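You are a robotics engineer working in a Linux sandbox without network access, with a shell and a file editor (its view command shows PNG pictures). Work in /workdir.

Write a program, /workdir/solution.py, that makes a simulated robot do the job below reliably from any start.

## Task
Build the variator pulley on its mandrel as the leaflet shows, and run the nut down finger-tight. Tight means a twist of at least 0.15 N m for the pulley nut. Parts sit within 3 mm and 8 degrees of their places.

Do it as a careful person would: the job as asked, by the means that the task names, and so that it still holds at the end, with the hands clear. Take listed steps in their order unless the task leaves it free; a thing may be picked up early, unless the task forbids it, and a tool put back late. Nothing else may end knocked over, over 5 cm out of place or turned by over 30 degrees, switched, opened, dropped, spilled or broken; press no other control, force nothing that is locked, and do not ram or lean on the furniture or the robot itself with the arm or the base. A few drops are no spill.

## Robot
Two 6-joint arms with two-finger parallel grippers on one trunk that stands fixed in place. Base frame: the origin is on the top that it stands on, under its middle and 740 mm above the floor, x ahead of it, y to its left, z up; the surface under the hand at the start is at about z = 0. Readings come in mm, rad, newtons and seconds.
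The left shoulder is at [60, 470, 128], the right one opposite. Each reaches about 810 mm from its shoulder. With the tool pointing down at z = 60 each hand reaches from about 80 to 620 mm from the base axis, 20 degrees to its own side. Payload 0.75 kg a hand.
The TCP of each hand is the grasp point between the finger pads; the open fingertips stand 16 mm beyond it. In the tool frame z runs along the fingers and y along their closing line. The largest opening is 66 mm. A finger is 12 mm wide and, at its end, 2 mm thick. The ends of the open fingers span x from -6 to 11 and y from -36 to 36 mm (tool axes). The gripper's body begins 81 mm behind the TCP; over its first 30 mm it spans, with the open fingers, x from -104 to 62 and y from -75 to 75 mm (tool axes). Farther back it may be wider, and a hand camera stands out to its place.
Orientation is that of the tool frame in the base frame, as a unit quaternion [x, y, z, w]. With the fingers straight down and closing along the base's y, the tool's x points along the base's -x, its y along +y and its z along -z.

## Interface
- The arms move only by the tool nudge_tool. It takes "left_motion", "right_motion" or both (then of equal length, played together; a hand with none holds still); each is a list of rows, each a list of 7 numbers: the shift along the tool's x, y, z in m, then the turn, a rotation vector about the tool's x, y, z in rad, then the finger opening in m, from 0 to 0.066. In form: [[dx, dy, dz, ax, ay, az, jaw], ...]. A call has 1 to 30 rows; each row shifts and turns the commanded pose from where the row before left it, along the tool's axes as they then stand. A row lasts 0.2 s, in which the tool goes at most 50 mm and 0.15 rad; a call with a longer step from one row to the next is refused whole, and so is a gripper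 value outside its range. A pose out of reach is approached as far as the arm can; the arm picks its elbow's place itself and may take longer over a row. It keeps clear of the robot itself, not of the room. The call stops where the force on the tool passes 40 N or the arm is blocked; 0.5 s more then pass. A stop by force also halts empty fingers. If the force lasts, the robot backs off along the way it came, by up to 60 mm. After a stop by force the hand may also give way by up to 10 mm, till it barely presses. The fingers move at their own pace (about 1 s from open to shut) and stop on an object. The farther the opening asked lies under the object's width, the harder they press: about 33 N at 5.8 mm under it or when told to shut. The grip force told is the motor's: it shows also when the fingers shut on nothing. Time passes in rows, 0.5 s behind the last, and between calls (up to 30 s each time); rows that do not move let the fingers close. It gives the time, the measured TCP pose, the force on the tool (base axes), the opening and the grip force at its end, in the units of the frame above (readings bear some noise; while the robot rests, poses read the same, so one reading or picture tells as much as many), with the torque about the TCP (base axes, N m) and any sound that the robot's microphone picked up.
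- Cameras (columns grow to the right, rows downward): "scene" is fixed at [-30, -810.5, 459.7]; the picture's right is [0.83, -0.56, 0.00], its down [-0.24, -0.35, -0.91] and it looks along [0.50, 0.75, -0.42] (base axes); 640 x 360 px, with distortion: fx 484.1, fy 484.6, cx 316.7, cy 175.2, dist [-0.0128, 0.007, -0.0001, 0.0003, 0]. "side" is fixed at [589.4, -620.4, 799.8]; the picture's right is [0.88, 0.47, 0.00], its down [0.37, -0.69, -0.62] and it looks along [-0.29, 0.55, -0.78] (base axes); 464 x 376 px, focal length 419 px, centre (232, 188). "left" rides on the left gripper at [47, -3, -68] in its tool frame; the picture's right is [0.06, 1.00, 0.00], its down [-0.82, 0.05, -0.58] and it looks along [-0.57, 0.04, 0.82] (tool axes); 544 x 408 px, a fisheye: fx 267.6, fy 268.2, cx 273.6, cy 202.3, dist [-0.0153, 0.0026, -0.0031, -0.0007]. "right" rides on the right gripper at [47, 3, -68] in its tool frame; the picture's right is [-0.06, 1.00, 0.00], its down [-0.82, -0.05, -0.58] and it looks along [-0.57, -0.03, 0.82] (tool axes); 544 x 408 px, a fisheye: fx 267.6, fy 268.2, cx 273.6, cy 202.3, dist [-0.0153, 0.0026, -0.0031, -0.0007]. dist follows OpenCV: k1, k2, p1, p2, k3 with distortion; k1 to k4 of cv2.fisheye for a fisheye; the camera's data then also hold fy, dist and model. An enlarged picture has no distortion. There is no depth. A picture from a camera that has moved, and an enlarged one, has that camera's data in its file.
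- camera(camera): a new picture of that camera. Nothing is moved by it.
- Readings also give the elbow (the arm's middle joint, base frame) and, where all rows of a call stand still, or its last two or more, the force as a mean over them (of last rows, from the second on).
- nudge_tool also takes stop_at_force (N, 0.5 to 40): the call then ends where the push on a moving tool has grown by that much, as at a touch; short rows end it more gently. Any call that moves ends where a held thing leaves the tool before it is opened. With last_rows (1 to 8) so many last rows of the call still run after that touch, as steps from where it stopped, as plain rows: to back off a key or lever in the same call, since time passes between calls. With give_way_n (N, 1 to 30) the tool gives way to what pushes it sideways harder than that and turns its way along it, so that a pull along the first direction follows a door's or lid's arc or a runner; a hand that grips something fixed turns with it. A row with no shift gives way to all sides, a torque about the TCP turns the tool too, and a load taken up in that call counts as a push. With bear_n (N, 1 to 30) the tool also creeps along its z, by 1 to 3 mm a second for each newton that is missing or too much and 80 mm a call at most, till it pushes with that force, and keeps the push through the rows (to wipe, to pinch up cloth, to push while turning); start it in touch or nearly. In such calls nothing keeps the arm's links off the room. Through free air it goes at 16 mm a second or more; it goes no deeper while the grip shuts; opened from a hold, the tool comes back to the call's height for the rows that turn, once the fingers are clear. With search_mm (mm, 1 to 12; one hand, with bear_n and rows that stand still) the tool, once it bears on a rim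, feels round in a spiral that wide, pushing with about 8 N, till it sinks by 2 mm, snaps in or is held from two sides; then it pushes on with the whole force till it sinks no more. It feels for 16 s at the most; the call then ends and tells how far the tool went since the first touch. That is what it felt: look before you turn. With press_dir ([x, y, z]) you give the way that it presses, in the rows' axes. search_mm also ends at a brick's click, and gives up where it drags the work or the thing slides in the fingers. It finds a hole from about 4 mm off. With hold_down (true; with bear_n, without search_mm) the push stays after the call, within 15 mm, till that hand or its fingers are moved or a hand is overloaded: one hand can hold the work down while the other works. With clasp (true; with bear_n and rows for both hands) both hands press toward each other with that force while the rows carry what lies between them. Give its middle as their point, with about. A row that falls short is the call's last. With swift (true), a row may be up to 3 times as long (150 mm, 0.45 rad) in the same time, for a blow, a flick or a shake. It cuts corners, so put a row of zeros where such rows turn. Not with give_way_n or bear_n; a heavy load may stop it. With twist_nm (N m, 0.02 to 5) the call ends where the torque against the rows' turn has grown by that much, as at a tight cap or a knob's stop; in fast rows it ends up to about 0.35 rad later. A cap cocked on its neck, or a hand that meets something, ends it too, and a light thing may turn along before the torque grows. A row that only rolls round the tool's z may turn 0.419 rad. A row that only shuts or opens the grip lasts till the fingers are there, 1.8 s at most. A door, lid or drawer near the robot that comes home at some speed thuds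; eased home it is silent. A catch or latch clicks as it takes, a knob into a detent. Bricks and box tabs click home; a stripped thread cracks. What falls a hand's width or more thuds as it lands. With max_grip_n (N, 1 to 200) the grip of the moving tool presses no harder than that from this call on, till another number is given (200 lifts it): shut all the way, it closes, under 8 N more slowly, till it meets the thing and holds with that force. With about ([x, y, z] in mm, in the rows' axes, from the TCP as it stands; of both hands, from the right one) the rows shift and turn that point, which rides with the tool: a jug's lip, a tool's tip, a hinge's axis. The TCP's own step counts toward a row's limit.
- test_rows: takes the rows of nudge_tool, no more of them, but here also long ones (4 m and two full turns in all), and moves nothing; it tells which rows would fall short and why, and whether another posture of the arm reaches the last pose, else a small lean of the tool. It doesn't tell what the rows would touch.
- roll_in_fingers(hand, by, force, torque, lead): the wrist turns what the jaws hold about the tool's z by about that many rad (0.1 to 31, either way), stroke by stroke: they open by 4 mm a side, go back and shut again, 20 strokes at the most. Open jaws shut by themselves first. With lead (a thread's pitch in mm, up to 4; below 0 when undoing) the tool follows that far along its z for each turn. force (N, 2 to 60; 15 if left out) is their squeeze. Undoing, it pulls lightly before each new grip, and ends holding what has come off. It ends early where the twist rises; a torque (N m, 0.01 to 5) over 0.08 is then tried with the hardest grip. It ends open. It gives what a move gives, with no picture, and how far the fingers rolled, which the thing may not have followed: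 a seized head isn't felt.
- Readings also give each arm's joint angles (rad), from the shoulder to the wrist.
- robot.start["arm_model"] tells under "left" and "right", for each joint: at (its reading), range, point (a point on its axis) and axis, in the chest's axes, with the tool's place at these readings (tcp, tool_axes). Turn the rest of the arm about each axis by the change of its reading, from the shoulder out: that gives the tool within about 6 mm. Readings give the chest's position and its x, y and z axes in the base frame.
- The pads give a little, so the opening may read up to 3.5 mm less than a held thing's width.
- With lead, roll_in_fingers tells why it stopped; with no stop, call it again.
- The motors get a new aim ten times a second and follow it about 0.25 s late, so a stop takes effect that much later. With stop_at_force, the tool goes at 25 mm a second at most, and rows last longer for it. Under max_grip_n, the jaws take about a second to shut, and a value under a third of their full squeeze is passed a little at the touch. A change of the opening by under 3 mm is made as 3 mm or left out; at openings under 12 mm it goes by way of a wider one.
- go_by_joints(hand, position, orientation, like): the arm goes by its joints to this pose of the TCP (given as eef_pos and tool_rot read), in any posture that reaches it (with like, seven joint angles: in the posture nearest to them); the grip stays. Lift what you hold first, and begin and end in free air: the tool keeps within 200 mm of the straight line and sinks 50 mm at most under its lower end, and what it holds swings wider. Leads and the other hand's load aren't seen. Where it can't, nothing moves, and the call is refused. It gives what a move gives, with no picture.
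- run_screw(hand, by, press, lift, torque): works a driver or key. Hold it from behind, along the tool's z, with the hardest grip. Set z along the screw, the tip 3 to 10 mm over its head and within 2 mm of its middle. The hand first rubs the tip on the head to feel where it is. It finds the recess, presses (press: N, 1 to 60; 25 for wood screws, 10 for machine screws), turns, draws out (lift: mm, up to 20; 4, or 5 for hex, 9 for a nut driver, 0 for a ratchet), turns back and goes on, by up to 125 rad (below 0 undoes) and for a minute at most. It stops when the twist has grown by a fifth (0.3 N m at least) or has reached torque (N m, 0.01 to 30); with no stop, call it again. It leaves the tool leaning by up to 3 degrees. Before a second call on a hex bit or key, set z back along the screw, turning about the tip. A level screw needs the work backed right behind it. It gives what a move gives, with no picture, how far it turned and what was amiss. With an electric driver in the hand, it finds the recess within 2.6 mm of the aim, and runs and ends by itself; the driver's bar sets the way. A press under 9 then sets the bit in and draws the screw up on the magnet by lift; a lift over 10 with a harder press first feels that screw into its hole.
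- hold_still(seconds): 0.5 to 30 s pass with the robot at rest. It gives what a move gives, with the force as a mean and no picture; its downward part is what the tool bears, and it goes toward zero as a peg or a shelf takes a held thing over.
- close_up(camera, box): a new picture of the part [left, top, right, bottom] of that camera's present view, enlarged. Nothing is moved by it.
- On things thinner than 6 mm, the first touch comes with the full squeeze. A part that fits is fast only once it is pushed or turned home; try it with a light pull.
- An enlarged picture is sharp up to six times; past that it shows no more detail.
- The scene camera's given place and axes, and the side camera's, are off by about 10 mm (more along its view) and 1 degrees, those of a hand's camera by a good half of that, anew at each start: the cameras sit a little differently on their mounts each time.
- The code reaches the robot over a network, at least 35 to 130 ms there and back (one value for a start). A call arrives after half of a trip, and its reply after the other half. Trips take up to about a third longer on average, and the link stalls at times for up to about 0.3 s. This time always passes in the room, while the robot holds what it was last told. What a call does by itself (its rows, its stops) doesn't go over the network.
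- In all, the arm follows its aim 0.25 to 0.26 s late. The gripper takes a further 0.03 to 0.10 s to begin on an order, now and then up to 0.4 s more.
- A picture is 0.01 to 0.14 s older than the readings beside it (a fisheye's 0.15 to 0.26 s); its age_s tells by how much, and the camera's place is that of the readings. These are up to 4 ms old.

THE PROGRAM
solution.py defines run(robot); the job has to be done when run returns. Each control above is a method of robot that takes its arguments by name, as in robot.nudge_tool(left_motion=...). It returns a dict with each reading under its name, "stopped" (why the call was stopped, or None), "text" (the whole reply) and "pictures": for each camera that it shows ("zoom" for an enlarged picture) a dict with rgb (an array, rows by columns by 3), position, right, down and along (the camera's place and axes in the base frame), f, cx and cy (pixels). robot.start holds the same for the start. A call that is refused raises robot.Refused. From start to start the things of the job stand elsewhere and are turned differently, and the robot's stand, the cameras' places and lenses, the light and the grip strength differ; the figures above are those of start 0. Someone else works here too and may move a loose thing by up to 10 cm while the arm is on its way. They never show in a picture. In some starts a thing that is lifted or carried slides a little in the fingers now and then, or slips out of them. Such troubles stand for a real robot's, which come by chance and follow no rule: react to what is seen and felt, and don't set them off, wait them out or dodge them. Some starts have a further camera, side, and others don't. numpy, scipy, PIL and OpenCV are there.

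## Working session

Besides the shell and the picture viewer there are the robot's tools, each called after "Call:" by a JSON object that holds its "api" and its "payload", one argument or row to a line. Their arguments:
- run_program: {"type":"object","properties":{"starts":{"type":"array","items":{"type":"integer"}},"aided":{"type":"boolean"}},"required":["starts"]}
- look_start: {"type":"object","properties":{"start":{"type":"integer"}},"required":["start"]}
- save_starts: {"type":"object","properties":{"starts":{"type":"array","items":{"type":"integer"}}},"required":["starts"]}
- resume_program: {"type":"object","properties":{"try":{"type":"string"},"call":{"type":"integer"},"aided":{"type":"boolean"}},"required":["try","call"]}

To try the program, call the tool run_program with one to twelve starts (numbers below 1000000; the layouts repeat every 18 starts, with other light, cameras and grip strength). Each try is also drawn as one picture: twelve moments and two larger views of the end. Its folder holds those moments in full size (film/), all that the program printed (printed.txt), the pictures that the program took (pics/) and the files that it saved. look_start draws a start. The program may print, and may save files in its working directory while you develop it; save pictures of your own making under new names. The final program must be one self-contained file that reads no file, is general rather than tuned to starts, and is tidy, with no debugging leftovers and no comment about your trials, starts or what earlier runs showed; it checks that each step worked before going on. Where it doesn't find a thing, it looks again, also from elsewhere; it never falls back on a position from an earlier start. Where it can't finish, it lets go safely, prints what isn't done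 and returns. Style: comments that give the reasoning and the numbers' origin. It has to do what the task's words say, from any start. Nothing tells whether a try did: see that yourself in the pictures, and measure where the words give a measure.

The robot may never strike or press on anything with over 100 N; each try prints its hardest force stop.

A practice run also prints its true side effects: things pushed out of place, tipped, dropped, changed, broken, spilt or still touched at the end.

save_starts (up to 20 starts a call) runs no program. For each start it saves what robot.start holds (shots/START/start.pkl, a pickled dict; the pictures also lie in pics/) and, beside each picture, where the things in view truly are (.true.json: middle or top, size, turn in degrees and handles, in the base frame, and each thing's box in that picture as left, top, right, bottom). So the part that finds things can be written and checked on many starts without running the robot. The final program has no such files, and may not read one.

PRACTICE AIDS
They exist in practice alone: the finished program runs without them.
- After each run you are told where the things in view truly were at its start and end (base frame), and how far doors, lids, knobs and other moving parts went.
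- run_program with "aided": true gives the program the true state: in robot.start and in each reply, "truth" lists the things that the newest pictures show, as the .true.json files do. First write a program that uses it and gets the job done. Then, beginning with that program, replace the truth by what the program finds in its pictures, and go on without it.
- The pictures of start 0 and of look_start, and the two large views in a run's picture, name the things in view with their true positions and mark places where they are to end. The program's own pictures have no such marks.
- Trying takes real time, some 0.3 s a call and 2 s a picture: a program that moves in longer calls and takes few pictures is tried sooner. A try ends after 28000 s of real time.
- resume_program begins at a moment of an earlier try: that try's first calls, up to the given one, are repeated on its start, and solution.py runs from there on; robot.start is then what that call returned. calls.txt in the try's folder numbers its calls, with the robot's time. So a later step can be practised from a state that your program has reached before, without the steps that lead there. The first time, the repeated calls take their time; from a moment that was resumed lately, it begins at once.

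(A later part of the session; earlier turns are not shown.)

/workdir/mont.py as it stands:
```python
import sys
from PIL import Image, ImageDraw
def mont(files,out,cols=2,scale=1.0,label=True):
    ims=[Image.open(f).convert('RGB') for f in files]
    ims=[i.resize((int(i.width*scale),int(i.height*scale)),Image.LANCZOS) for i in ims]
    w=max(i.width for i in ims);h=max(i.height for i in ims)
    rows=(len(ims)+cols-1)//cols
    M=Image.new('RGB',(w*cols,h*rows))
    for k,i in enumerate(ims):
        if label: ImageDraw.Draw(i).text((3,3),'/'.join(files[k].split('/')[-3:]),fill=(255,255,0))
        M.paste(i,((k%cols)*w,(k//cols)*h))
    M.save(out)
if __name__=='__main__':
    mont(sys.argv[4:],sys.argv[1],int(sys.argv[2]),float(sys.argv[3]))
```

Call:
{"api": "run_program", "payload": {
  "starts": [3009,3017]
}}

```text
start 3009: the program ran to its end; ended at 1271 s after 734 calls; force stops 0; side effects: none; picture: runs/056_start3009/film.png
truly, at the start (base frame, mm): steel bush middle [248.0, 340.0, 17.0], turned -147.0 degrees; sliding pulley face middle [212.0, 101.0, 19.0], turned 6.0 degrees; ramp plate middle [496.0, 344.0, 5.0], turned -135.0 degrees; roller weight middle [291.0, -170.0, 17.0], turned -90.0 degrees; roller weight middle [291.0, -215.0, 17.0], turned -90.0 degrees; roller weight middle [292.0, -260.0, 17.0], turned -92.0 degrees; roller weight middle [329.0, -170.0, 17.0], turned -90.0 degrees; roller weight middle [329.0, -215.0, 17.0], turned -90.0 degrees; roller weight middle [329.0, -260.0, 17.0], turned -90.0 degrees; slide guide middle [122.0, -200.0, 10.0], turned -93.0 degrees; slide guide middle [494.0, -238.0, 10.0], turned -108.0 degrees; slide guide middle [469.0, -87.0, 10.0], turned 171.0 degrees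; thick washer middle [417.0, -294.0, 18.0], turned -90.0 degrees; pulley nut middle [460.0, 120.0, 7.0], turned -140.0 degrees; leaflet middle [601.0, 6.0, 133.0], turned -92.0 degrees
truly, at the end (base frame, mm): steel bush middle [390.0, -10.0, 61.0], turned -170.0 degrees; sliding pulley face middle [390.0, -10.0, 63.0], turned 1.0 degrees; ramp plate middle [390.0, -10.0, 82.0], turned -121.0 degrees; roller weight middle [404.0, -32.0, 67.0], turned -60.0 degrees; roller weight middle [403.0, 13.0, 67.0], turned -119.0 degrees; roller weight middle [377.0, 13.0, 67.0], turned 120.0 degrees; roller weight middle [416.0, -9.0, 67.0], turned 1.0 degrees; roller weight middle [364.0, -10.0, 67.0], turned -179.0 degrees; roller weight middle [377.0, -32.0, 67.0], turned -119.0 degrees; slide guide middle [422.0, 9.0, 80.0], turned 30.0 degrees; slide guide middle [390.0, -47.0, 80.0], turned -89.0 degrees; slide guide middle [357.0, 9.0, 80.0], turned 151.0 degrees; thick washer middle [391.0, -10.0, 89.0], turned -50.0 degrees; pulley nut middle [390.0, -10.0, 97.0], turned -169.0 degrees
nut: the fingers missed it
nut: the fingers missed it
The pulley is built, and the nut is down and tight with about 0.28 N m.

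start 3017: the program ran to its end; ended at 1261 s after 722 calls; force stops 0; side effects: none; picture: runs/056_start3017/film.png
truly, at the start (base frame, mm): steel bush middle [215.0, 68.0, 17.0], turned -33.0 degrees; sliding pulley face middle [146.0, 242.0, 19.0], turned 131.0 degrees; ramp plate middle [437.0, 218.0, 5.0], turned -114.0 degrees; roller weight middle [291.0, -220.0, 17.0], turned -90.0 degrees; roller weight middle [291.0, -265.0, 17.0], turned -90.0 degrees; roller weight middle [291.0, -310.0, 17.0], turned -90.0 degrees; roller weight middle [329.0, -220.0, 17.0], turned -90.0 degrees; roller weight middle [329.0, -265.0, 17.0], turned -90.0 degrees; roller weight middle [321.0, -310.0, 17.0], turned -89.0 degrees; slide guide middle [367.0, 78.0, 10.0], turned -138.0 degrees; slide guide middle [294.0, 109.0, 10.0], turned -81.0 degrees; slide guide middle [272.0, -55.0, 10.0], turned 42.0 degrees; thick washer middle [420.0, -279.0, 12.0], turned -102.0 degrees; pulley nut middle [442.0, 54.0, 7.0], turned 70.0 degrees; leaflet middle [636.0, -101.0, 133.0], turned -91.0 degrees
truly, at the end (base frame, mm): steel bush middle [390.0, -60.0, 61.0], turned -59.0 degrees; sliding pulley face middle [390.0, -60.0, 63.0], turned 118.0 degrees; ramp plate middle [390.0, -60.0, 82.0], turned -123.0 degrees; roller weight middle [403.0, -83.0, 67.0], turned -62.0 degrees; roller weight middle [404.0, -38.0, 67.0], turned -122.0 degrees; roller weight middle [364.0, -59.0, 67.0], turned 178.0 degrees; roller weight middle [416.0, -61.0, 67.0], turned 178.0 degrees; roller weight middle [379.0, -37.0, 67.0], turned -62.0 degrees; roller weight middle [376.0, -82.0, 67.0], turned -122.0 degrees; slide guide middle [359.0, -40.0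, 80.0], turned 147.0 degrees; slide guide middle [423.0, -43.0, 80.0], turned 27.0 degrees; slide guide middle [389.0, -97.0, 80.0], turned -92.0 degrees; thick washer middle [390.0, -60.0, 89.0], turned -120.0 degrees; pulley nut middle [390.0, -60.0, 97.0], turned -5.0 degrees
The pulley is built, and the nut is down and tight with about 0.30 N m.
```

```bash
cd /workdir; ls -l --time-style=full-iso runs/056_start3009/{calls.txt,out.txt} runs/056_start3017/{calls.txt,out.txt}; for s in 3009 3017; do echo == $s; awk '/choose sliding face/{p=1} /choose roller/{p=0} p' runs/056_start$s/out.txt | grep -v "\[k0" | cut -c1-130; done; grep -h "half\|HALF" runs/056*/out.txt
```

```text
-rw-r--r-- 1 agent agent 16588 1970-01-01 00:00:00.000000000 +0000 runs/056_start3009/calls.txt
-rw-r--r-- 1 agent agent 33976 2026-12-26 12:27:15.747591748 +0000 runs/056_start3009/out.txt
-rw-r--r-- 1 agent agent 16283 1970-01-01 00:00:00.000000000 +0000 runs/056_start3017/calls.txt
-rw-r--r-- 1 agent agent 33356 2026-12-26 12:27:38.615591748 +0000 runs/056_start3017/out.txt
== 3009
choose sliding face 1.5 right 1 skew [0. 0. 0.] [213.509 100.087  18.217] 262.0
  hover 0.8 415 [ 0.034  0.512  0.149  0.117 -0.035 -0.074]
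  colour 0.96
   creep 77.6 9.56 [-3.8, -14.6, -1.9]
   creep 38.3 1.72 [0.9, 2.4, 4.1]
   creep 17.0 1.51 [1.6, 0.9, 4.0]
   creep 7.2 0.20 [0.6, 2.9, 4.1]
   creep 1.9 0.45 [0.9, 1.9, 4.4]
   sink 0.9 [0.099 0.301 0.407] [-0.6, -2.4, 2.8]
  grip 33.8 21.9 [0.227 0.284 0.01 ]
   firm 0.76 234  moved 0.76 234
  hold 0.76 234 [ 0.334 -0.135  0.249 -0.134  0.169 -0.114] 33.8
deliver right True [390.252 -12.235  44.795] lean 16
  stack 0.83 207 [-0.788  0.474  0.682] [0.145 0.2   0.002]
   firm 0.76 234  moved 0.76 234
  hold 0.76 234 [-0.05   0.022  0.004 -0.033 -0.078  0.026] 33.8
   creep 37.4 2.62 [14.4, 17.5, -1.2]
   creep 19.5 0.71 [12.4, 15.9, -0.6]
   creep 9.3 0.87 [2.0, 1.1, 2.2]
   creep 4.4 0.54 [1.8, 2.5, 1.8]
   creep 1.6 0.18 [2.1, 2.1, 0.5]
   sink 31.6 [-0.01  -0.184 32.143] [1.9, 2.2, 1.8]
   sink 26.6 [-0.288 -0.402 26.403] [1.5, 1.6, 1.7]
   sink 21.6 [-0.482 -0.546 21.963] [0.5, 1.5, 2.0]
   sink 16.6 [-0.735 -0.765 16.505] [0.6, 0.3, 0.8]
   sink 11.6 [-0.664 -0.913 12.622] [2.1, 1.4, 0.2]
   sink 6.6 [-0.191 -0.87   7.3  ] [2.7, 1.9, 1.3]
   sink 1.6 [ 0.086 -1.026  1.804] [0.9, 2.6, 1.4]
   sink -3.0 [ 0.433 -0.518 -0.806] [1.8, 1.7, 5.0]
   sink -4.5 [ 0.659 -0.082 -0.892] [5.4, 4.9, 7.7]
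  stack 0.75 222 [ 0.438  0.269 -0.732] [ 0.527 -0.16   0.15 ]
   colour 0.96
  SEATED sliding face 0.8 373 0.1 0.2 [ 0.06   0.014  0.098 -0.019 -0.203  0.028]
== 3017
choose sliding face 4.5 left 76 skew [0. 0. 0.] [149.747 240.569  19.133] 313.5
  hover 0.78 404 [ 0.239 -0.475  0.132  0.043  0.075  0.067]
  colour 0.96
   creep 78.0 1.11 [0.8, -2.9, 3.1]
   creep 39.3 0.40 [0.8, -1.8, 3.6]
   creep 17.7 0.33 [0.0, 0.1, 2.7]
   creep 8.2 0.66 [0.8, -1.6, 4.4]
   creep 3.1 0.18 [0.6, -1.5, 4.4]
   sink 2.1 [-0.214  0.526  2.629] [0.2, -1.3, 4.2]
   sink 0.0 [-0.327  0.826  0.44 ] [0.0, -1.5, 4.2]
  grip 26.8 24.9 [-0.494  1.12  -0.356]
   firm 0.76 304  moved 0.76 304
  hold 0.76 304 [-0.482 -0.218  0.314  0.149 -0.109  0.037] 26.8
deliver left False [200.  10.   0.] lean 0
   firm 0.72 277  moved 0.72 277
  hold 0.72 277 [ 0.016  0.022 -0.036 -0.04  -0.034 -0.002] 26.8
   creep 17.4 1.11 [-3.9, 12.0, -4.5]
   creep 6.9 1.70 [0.3, -1.6, 1.1]
   creep 4.2 1.51 [1.2, -3.4, 1.1]
   creep 1.9 0.23 [0.0, -1.7, 1.8]
   sink -0.1 [0.188 0.193 0.486] [1.1, -2.9, 8.2]
   sink -4.5 [ 0.348 -0.452 -0.115] [2.1, -3.2, 12.9]
choose sliding face 0.5 right 13 skew [0. 0. 0.] [200.  10.  19.] 345.6
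  hover 0.76 382 [0.891 0.3   0.178 0.116 0.209 0.099]
  colour 0.96
   creep 78.9 2.15 [-3.9, -11.7, -1.4]
   creep 38.6 1.32 [0.0, 1.1, 3.8]
   creep 17.9 0.37 [0.3, 1.1, 3.7]
   creep 8.3 0.76 [1.1, 1.3, 3.0]
   creep 2.7 0.53 [0.3, 0.8, 3.7]
   sink 1.7 [-0.904 -0.486  1.562] [0.3, 1.4, 3.7]
   sink 0.0 [-0.74  -0.561 -0.202] [-0.7, -1.1, 5.0]
  grip 33.8 25.0 [-0.364 -0.494 -0.627]
   firm 0.72 270  moved 0.72 270
  hold 0.72 270 [-0.017 -0.062 -0.245  0.018  0.034  0.087] 33.8
deliver right True [396.477 -58.729  45.004] lean 4
  stack 0.8 114 [ 0.322  0.509 -0.809] [ 0.062  0.108 -0.   ]
   firm 0.72 263  moved 0.72 263
  hold 0.72 263 [ 0.032  0.035  0.081 -0.048  0.144 -0.029] 33.8
   creep 35.2 2.04 [14.0, 15.8, -0.3]
   creep 17.1 0.89 [12.8, 15.1, -1.8]
   creep 7.3 1.01 [-5.7, -8.0, -3.6]
   creep 5.1 1.01 [0.9, 1.2, 1.8]
   creep 1.8 0.56 [1.0, 2.0, 0.1]
   creep 0.2 0.07 [-1.2, -1.3, -0.1]
   sink 30.2 [ 0.147 -0.027 30.95 ] [-0.1, 1.1, 2.5]
   sink 25.2 [ 0.237  0.113 25.299] [-0.4, -1.1, 1.0]
   sink 20.2 [ 0.087  0.051 20.169] [-0.1, -1.6, 1.6]
   sink 15.2 [ 0.222 -0.054 16.005] [-0.5, -1.0, 0.3]
   sink 10.2 [-0.008  0.082 11.193] [0.0, -0.5, 1.9]
   sink 5.2 [0.37  0.072 6.01 ] [-0.9, -2.6, 2.0]
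   sink 0.2 [0.125 0.095 1.02 ] [-1.1, 0.1, 1.4]
   sink -3.0 [ 0.218  0.131 -0.196] [-1.6, -2.9, 6.4]
  stack 0.76 233 [-0.393 -0.121 -0.213] [ 0.286  0.252 -0.238]
   colour 0.96
  SEATED sliding face 0.77 370 0.0 0.3 [-0.036 -0.084 -0.021 -0.227  0.146 -0.026]
  half 106 45
  half 98 52
  half 96 66
  half 102 36
  half 95 66
  half 70 35
  half 86 37
  half 117 57
  half 87 44
```

```bash
cd /workdir && awk '/choose nut/{p=1} p' runs/056_start3009/out.txt | grep -v "\[k[0-9]" | grep -v creep | cut -c1-140 | head -90; cat src/m_nut.py
```

```text
choose nut 2.6 left 3 skew [0. 0. 0.] [460.523 116.919   6.974] 844.6
  hover 0.68 120 [ 0.519  0.556  1.019 -1.666 -3.805  0.239]
  colour 0.98
   sink 0.0 [-0.063 -0.881  0.273] [2.1, -0.9, 3.8]
  grip 18.2 22.3 [-0.695 -0.866 -1.104]
   firm 0.72 118  moved 0.72 118
  hold 0.72 118 [0.308 0.121 0.486 0.06  3.828 0.548] 18.2
deliver left True [389.969 -11.979  98.327] lean 20
  stack 0.72 101 [1.015 0.553 0.024] [-0.06   0.376  0.092]
   firm 0.71 114  moved 0.71 115
  hold 0.71 114 [-0.002 -0.017  0.024  0.142  0.071 -0.118] 18.2
   sink 2.5 [0.048 0.178 2.198] [-2.0, 2.0, 1.8]
   sink -2.5 [-0.668 -0.607  0.234] [0.7, -4.1, 12.8]
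  stack 0.73 91 [-0.276 -0.057  0.081] [-0.172  0.425 -0.129]
   colour 0.99
  SEATED nut 0.8 161 0.8 1.2 [ 0.408 -0.688  0.242 -0.915  0.734 -0.31 ]
  stack 0.77 94 [-0.394 -0.114 -0.291] [-0.339  0.434  0.167]
   colour 0.96
  NUT 0.82 166 7.2 [ 0.476 -0.544  7.327] [0.985 0.127 0.485]
   sink 0.0 [ 0.081 -0.518  1.326] [-11.9, -17.0, -5.1]
   sink -1.5 [ 0.279 -0.564 -2.634] [3.8, 6.5, 3.6]
  grip 18.2 22.1 [ 0.091 -0.836 -3.14 ]
  turn 240 -121  [-0.821  0.176  3.096] 18.2 [16.7, 23.9, 3.0] [-0.32, 0.06, -0.01]
  stack 0.77 96 [-0.129 -0.119  0.11 ] [-0.361  0.424  0.05 ]
   colour 0.98
  NUT 0.81 163 6.5 [ 0.48  -0.494  6.499] [ 1.092 -0.162 -0.578]
   sink 0.0 [-0.348 -2.213 -1.436] [-4.3, -6.6, -0.7]
  grip 18.2 21.4 [ 0.477 -0.818 -2.033]
  turn 240 -120  [-0.49   0.714  3.158] 18.2 [2.6, 3.9, -3.0] [0.29, -0.05, 0.05]
  stack 0.78 98 [0.12  0.096 0.149] [-0.365  0.399  0.   ]
   colour 0.98
  NUT 0.82 167 5.67 [ 0.477 -0.529  5.722] [ 0.867 -0.164 -0.754]
   sink 1.7 [-0.606 -0.606 -0.306] [-9.0, -12.9, -2.7]
  grip 18.2 21.5 [-0.554 -0.58  -1.2  ]
  turn 240 -120  [-0.529 -0.581  2.901] 18.2 [13.3, 17.9, 1.2] [0.13, -0.13, 0.04]
  stack 0.77 95 [-0.219  0.185 -0.153] [-0.363  0.455  0.136]
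   colour 0.98
  NUT 0.83 171 4.89 [ 0.497 -0.477  5.013] [ 0.87 -0.08 -0.27]
   sink 1.1 [-0.421  0.216 -0.262] [-9.4, -13.5, -3.4]
  grip 18.2 22.1 [-0.295 -0.57  -0.588]
  turn 240 -120  [-0.52  -0.687 -0.074] 18.2 [8.5, 12.4, -0.5] [-0.01, -0.06, 0.03]
  stack 0.78 99 [-0.011  0.03   0.017] [-0.333  0.44  -0.058]
   colour 0.97
  NUT 0.82 169 4.18 [ 0.479 -0.509  3.975] [ 0.953 -0.192 -0.899]
   sink 2.2 [-0.16  -0.184  1.518] [2.7, 4.8, 3.9]
   sink 0.0 [ 0.352  0.032 -0.719] [4.9, 8.7, -2.7]
  grip 18.2 21.9 [-0.087 -1.015 -0.377]
  turn 240 -120  [-0.354 -0.586 -0.217] 18.2 [8.3, 10.8, 0.3] [0.0, -0.08, 0.02]
  stack 0.77 94 [ 0.138 -0.059 -0.037] [-0.319  0.446  0.189]
   colour 0.98
  NUT 0.81 163 3.14 [ 0.485 -0.449  3.362] [ 1.07  -0.106 -0.803]
   sink 0.0 [-0.619 -1.153 -1.304] [4.6, 6.9, 3.4]
  grip 18.2 22.1 [-0.556 -0.768 -2.153]
  turn 240 -121  [-0.474 -0.786  0.189] 18.2 [9.9, 13.1, -1.4] [-0.07, 0.08, 0.03]
  stack 0.78 97 [ 0.126 -0.134 -0.153] [-0.314  0.474 -0.059]
   colour 0.97
  NUT 0.82 167 2.53 [ 0.45  -0.469  2.432] [ 1.102 -0.07  -0.598]
   sink 0.0 [-0.403 -0.435 -0.973] [14.6, 21.5, 2.9]
  grip 18.2 22.3 [-0.434 -0.524 -0.922]
  turn 240 -120  [-0.575 -0.365  0.043] 18.2 [15.8, 22.1, 2.2] [-0.24, 0.28, 0.02]
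  stack 0.77 93 [-0.261 -0.052  0.147] [-0.289  0.452  0.016]
   colour 0.96
  NUT 0.81 164 1.6 [ 0.405 -0.48   1.554] [ 1.088 -0.145 -0.705]
   sink 2.5 [-0.468 -1.245 -5.088] [5.4, 7.6, 3.1]
  grip 22.9 22.2 [ 0.008 -0.581 -5.414]
SETBACK the fingers missed it
  stack 0.74 86 [ 0.174 -0.143 -0.043] [-0.209  0.315 -0.462]
   colour 0.96
  NUT 0.81 165 1.55 [ 0.358 -0.367  1.671] [ 1.095 -0.03   0.764]
   sink 1.6 [0.545 0.243 1.994] [13.4, 19.9, 2.5]
   sink 0.0 [ 0.647 -0.311  2.053] [11.6, 17.8, 2.7]
   sink -1.5 [1.297 0.014 1.74 ] [13.1, 19.9, 3.6]
   sink -3.0 [1.374 0.001 1.828] [9.4, 14.3, 2.8]
   sink -4.5 [1.587 0.394 0.112] [12.3, 19.4, 3.9]
  grip 18.2 22.2 [ 0.663 -1.427 -2.726]
  turn 240 -120  [-0.503  1.09  -0.003] 18.2 [1.4, 2.0, -2.3] [0.3, -0.13, 0.05]
  stack 0.77 95 [-0.07  -0.02  -0.031] [-0.23   0.4    0.284]
   colour 0.95
  NUT 0.81 165 0.84 [ 0.324 -0.474  0.609] [ 1.057 -0.37  -0.513]
   sink 0.1 [0.973 1.246 3.905] [14.0, 20.8, 3.7]
   sink -1.4 [0.918 0.96  2.61 ] [15.1, 21.3, 3.4]
   sink -2.9 [0.642 0.686 1.687] [15.3, 21.9, 3.1]
   sink -4.4 [0.624 0.543 1.791] [12.1, 16.7, 1.8]
   sink -5.9 [ 0.355  0.646 -1.318] [15.2, 21.7, 2.5]
  grip 18.2 21.9 [-0.334 -0.731 -1.08 ]
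  turn 120 120  [-1.032 -0.57  -0.151] 18.2 [-10.8, -16.0, 0.2] [0.32, -0.05, 0.04]
  stack 0.77 96 [-0.161  0.01   0.155] [-0.207  0.357 -0.019]
   colour 0.96
  NUT 0.82 167 0.2 [ 0.335 -0.403  0.271] [ 1.007 -0.455 -0.769]
   sink 0.0 [-0.319  0.069  2.145] [13.0, 20.1, 2.6]


# --------------------------------------------------------------------------
# Running the nut down, in strokes of the hand's last joint.
# --------------------------------------------------------------------------

PITCH = 1.25            # of the M12 fine thread
STROKE = 240 * DEG      # four flats; it fits the joint's range wherever the flats stand
SEATED_TWIST = 0.12     # N m that end a fast stroke; the twist rises by as much again before the hand stands
TIGHT_TWIST = 0.27      # N m over the joint's friction: well above the 0.15 asked, as it is read to about 0.05
LEAST_TWIST = 0.18      # will do where a weak grip is pried open before that
LOOSE_GRIP = 30         # mm; the fingers pass the nut's corners by 4 mm a side


class NutRunner:
    def __init__(self, hands, stack):
        self.hands, self.stack = hands, stack
        self.hand = self.tool = None
        self.frictions = [0.05]     # the torque that is read at the end of free strokes
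        self.stage, self.twist = self.run_down, 0.0

    @property
    def nut(self):
        return self.stack.room.built(NUT)[0]

    @property
    def gap(self):
        """Between the nut and the washer."""
        return self.nut.in_frame[2, 3] - TIGHT_Z

    def measure(self, hand):
        """See how high the nut stands and where its flats are."""
        steps = [upright(Z * z, a * DEG) for z in (0, -2, 2) for a in (0, -20, 20)]
        fit = self.stack.inspect(self.stack.look(hand), self.nut, [0.4, 0.4, 3, 1, 1, 15], steps)
        say('  NUT', round(fit.match, 2), round(fit.support), round(self.gap, 2), fit.pose[:3, 3] - Z * TIGHT_Z, difference(fit.pose, self.nut.in_frame)[3:] / DEG)  # DBG
        if fit.match < 0.55:
            raise Setback('it cannot be made out')
        self.stack.put(self.nut, self.nut.seat, upright(Z * fit.pose[2, 3], heading(fit.pose[:, 0])))

    def on_flats(self, hand, roll):
        """The tool's pose on the pair of flats for which the last joint is nearest to that angle."""
        return min(self.nut.pose @ NUT.symmetries @ NUT.grips[0],
                   key=lambda tool: abs(hand.chain.reaching(tool)[ROLL] - roll))

    @contextlib.contextmanager
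    def gripped(self, roll):
        """Hold the nut with the last joint near that angle, and keep track of how far it is turned."""
        hand = self.hand = min(self.hands, key=lambda hand: (hand.chain.strain(raised(self.on_flats(hand, 0), 10)),
                                                             norm(self.nut.middle - hand.chain.shoulder)))
        hand.opening = LOOSE_GRIP
        hand.travel(raised(self.on_flats(hand, roll), 26))
        self.measure(hand)
        tool = self.on_flats(hand, roll)
        with hand.gripping(tool, NUT.widths[0]):
            self.tool, before = raised(tool, hand.height_over(tool)), hand.q[ROLL]
            yield hand
            angle = hand.q[ROLL] - before
            drop = min(PITCH * angle / (2 * math.pi), max(self.gap, 0))
            self.stack.put(self.nut, self.nut.seat, self.nut.in_frame @ upright(-Z * drop, -angle))

    def turn(self, angles, push=0, **options):
        """Take the hand along the thread, clockwise by these angles from where it took hold."""
        path = [raised(turned(-Z * a, self.nut.middle) @ self.tool, -push - PITCH * a / (2 * math.pi)) for a in angles]
        free = self.hand.follow([self.hand.chain.reaching(tool) for tool in path], learn=False, **options)
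        say('  turn', round(angles[-1] / DEG), round(difference(self.tool, self.hand.tool)[5] / DEG), (self.hand.reply['stopped'] or '')[:70], (self.hand.tool - path[-1])[:3, 3], self.hand.read('grip_width'), self.hand.read('contact_force'), self.hand.read('wrist_torque'))  # DBG
        return free

    def run_down(self):
        """One fast stroke; at half the speed when the nut is about to seat."""
        with self.gripped(-STROKE / 2) as hand:
            stroke = STROKE if self.gap > 1.2 else STROKE / 2
            push = 3 * (self.gap > THREAD_Z - TIGHT_Z - 1.5)        # 3 mm, some 5 N, start the thread
            if self.turn(np.linspace(0, stroke, 31)[1:], push, twist_nm=SEATED_TWIST):
                self.frictions.append(hand.read('wrist_torque')[2])
            else:
                self.stage = self.tighten

    def tighten(self):
        """Turn on in small steps till the twist is there, or till the flats begin to pry the fingers open."""
        with self.gripped(-STROKE / 4) as hand:
            width, friction, twists = hand.read('grip_width'), np.clip(np.median(self.frictions), 0, 0.15), [0, 0]
            for angle in np.arange(4, 90, 4) * DEG:
                if not self.turn([angle], rest=3):
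                    break
                twists.append(hand.read('wrist_torque')[2] - friction)
                if np.mean(twists[-2:]) > TIGHT_TWIST or hand.read('grip_width') > width + 0.5:
                    break
        self.twist = np.convolve(twists, [0.5, 0.5]).max()
        say('  TWIST', round(self.twist, 2), friction, round(self.gap, 2))  # DBG
        if self.twist > LEAST_TWIST:
            self.stage = self.back_off if self.gap > 1.5 else None
        elif self.twist < SEATED_TWIST:
            self.stage = self.run_down

    def back_off(self):
        """The nut binds before it is down: undo a stroke, to start afresh."""
        with self.gripped(STROKE / 2):
            self.turn(np.linspace(0, -STROKE, 31)[1:], twist_nm=2 * TIGHT_TWIST)
        self.stage = self.run_down
```

```bash
cd /workdir && awk '/choose nut/{p=1} p' runs/056_start3009/out.txt | grep -v "\[k[0-9]" | cut -c1-140 | tail -62; grep -c "missed it" runs/05[1-5]*/printed.txt | grep -v ":0"; python mont.py v/a.png 3 0.6 runs/056_start3009/k009*.jpg runs/056_start3009/k010*.jpg runs/056_start3017/k01[2-5]*.jpg
```

```text
   creep 6.5 1.63 [-12.2, -16.8, -4.2]
   creep 1.1 0.91 [-11.9, -17.9, -4.1]
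   sink 0.1 [0.973 1.246 3.905] [14.0, 20.8, 3.7]
   sink -1.4 [0.918 0.96  2.61 ] [15.1, 21.3, 3.4]
   sink -2.9 [0.642 0.686 1.687] [15.3, 21.9, 3.1]
   sink -4.4 [0.624 0.543 1.791] [12.1, 16.7, 1.8]
   sink -5.9 [ 0.355  0.646 -1.318] [15.2, 21.7, 2.5]
  grip 18.2 21.9 [-0.334 -0.731 -1.08 ]
  turn 120 120  [-1.032 -0.57  -0.151] 18.2 [-10.8, -16.0, 0.2] [0.32, -0.05, 0.04]
  stack 0.77 96 [-0.161  0.01   0.155] [-0.207  0.357 -0.019]
   colour 0.96
  NUT 0.82 167 0.2 [ 0.335 -0.403  0.271] [ 1.007 -0.455 -0.769]
   creep 26.5 1.45 [0.0, 1.6, -3.1]
   creep 13.6 3.88 [3.8, 4.4, 3.8]
   creep 5.6 0.76 [15.1, 21.4, 3.4]
   creep -1.6 1.07 [-0.5, -1.1, 0.6]
   sink 0.0 [-0.319  0.069  2.145] [13.0, 20.1, 2.6]
   sink -1.5 [-0.335  0.207  1.115] [14.6, 21.2, 3.2]
   sink -3.0 [-0.03   0.489  0.891] [12.8, 20.4, 4.2]
  grip 18.2 21.8 [-0.621 -0.405  0.932]
  turn 120 119  [-0.474 -0.223 -0.015] 18.2 [-0.8, -0.9, 2.0] [0.2, 0.05, 0.15]
  stack 0.77 97 [ 0.27  -0.061 -0.035] [-0.266  0.329 -0.318]
   colour 0.95
  NUT 0.82 166 0.0 [ 0.356 -0.407 -0.042] [ 0.99  -0.384  0.215]
   creep 28.3 1.61 [0.9, 0.9, -1.7]
   creep 6.2 0.62 [-12.1, -18.0, -5.1]
   creep 1.7 1.33 [3.6, 4.9, 4.3]
   creep 2.0 0.77 [-0.5, -1.1, -3.8]
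   sink 1.0 [0.247 0.378 1.936] [14.4, 21.2, 1.8]
   sink -0.5 [ 0.635 -0.368  1.247] [14.3, 22.2, 2.8]
   sink -2.0 [ 0.639 -0.363  1.332] [11.3, 16.8, 1.7]
   sink -3.5 [ 0.775 -0.208 -0.514] [13.6, 21.2, 3.4]
  grip 18.2 21.8 [ 0.386 -0.986 -0.195]
  turn 120 8 stopped in row 4 (right hand): the torque grew by the amount asked; th [-5.1   -1.036  0.294] 18.2 [9.4, 16.9, 9.0] [-0.28, 0.1
  stack 0.79 103 [-0.218 -0.075  0.17 ] [-0.196  0.28  -0.233]
   colour 0.96
  NUT 0.79 155 -0.04 [ 0.46  -0.449 -0.074] [-0.112 -1.101  0.619]
   creep 31.8 0.92 [5.9, 10.3, 1.7]
   creep 10.5 0.77 [-10.3, -17.8, -4.6]
   creep 1.5 0.46 [-12.6, -17.5, -5.0]
   sink 0.5 [-0.319 -0.737 -6.028] [6.5, 7.5, 3.0]
  grip 23.7 22.1 [-0.559 -1.116 -6.153]
SETBACK the fingers missed it
  stack 0.79 98 [ 0.151 -0.024 -0.156] [-0.162  0.302 -0.133]
   colour 0.97
  NUT 0.78 152 -0.07 [ 0.395 -0.465 -0.162] [-0.297 -1.025 -0.038]
   creep 20.4 1.46 [-0.1, 0.5, 4.1]
   creep 7.6 0.42 [-1.8, -3.3, 1.0]
   creep -0.7 0.16 [5.4, 6.4, 4.1]
   sink 0.0 [-0.496 -0.393  2.951] [-13.3, -17.4, -4.6]
   sink -1.5 [-0.179  0.285  1.759] [3.6, 4.8, 2.9]
   sink -3.0 [-0.761  0.132  5.112] [-5.2, -6.9, -5.3]
   sink -4.5 [-0.223  1.248  5.915] [10.7, 13.8, 3.5]
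   sink -6.0 [-0.709  0.71  -1.916] [14.0, 21.6, 2.7]
  grip 18.2 22.1 [-0.553  0.692 -2.404]
  turn 4 3  [-0.486  0.58  -0.146] 18.2 [-12.2, -17.0, -1.2] [0.33, -0.09, 0.23]
  turn 8 7  [-0.558  0.707 -0.086] 18.2 [17.0, 24.1, -0.1] [-0.25, -0.01, 0.2]
  turn 12 11  [-0.569  0.736 -0.372] 18.2 [-6.8, -11.9, 0.2] [0.32, 0.04, 0.28]
  turn 16 14  [-0.515  0.953 -0.292] 18.2 [12.3, 17.9, -0.5] [-0.32, 0.01, 0.28]
  turn 20 18  [-0.501  0.918 -0.246] 18.2 [18.3, 26.2, 0.4] [-0.3, -0.02, 0.35]
  TWIST 0.28 0.04 -0.16
DONE 0.28 -0.16
runs/051_start129/printed.txt:1
runs/052_start141/printed.txt:1
runs/052_start142/printed.txt:1
runs/053_start1011/printed.txt:1
runs/053_start1014/printed.txt:1
runs/053_start1017/printed.txt:1
runs/054_start2022/printed.txt:1
runs/054_start2027/printed.txt:2
runs/055_start2019/printed.txt:1
```

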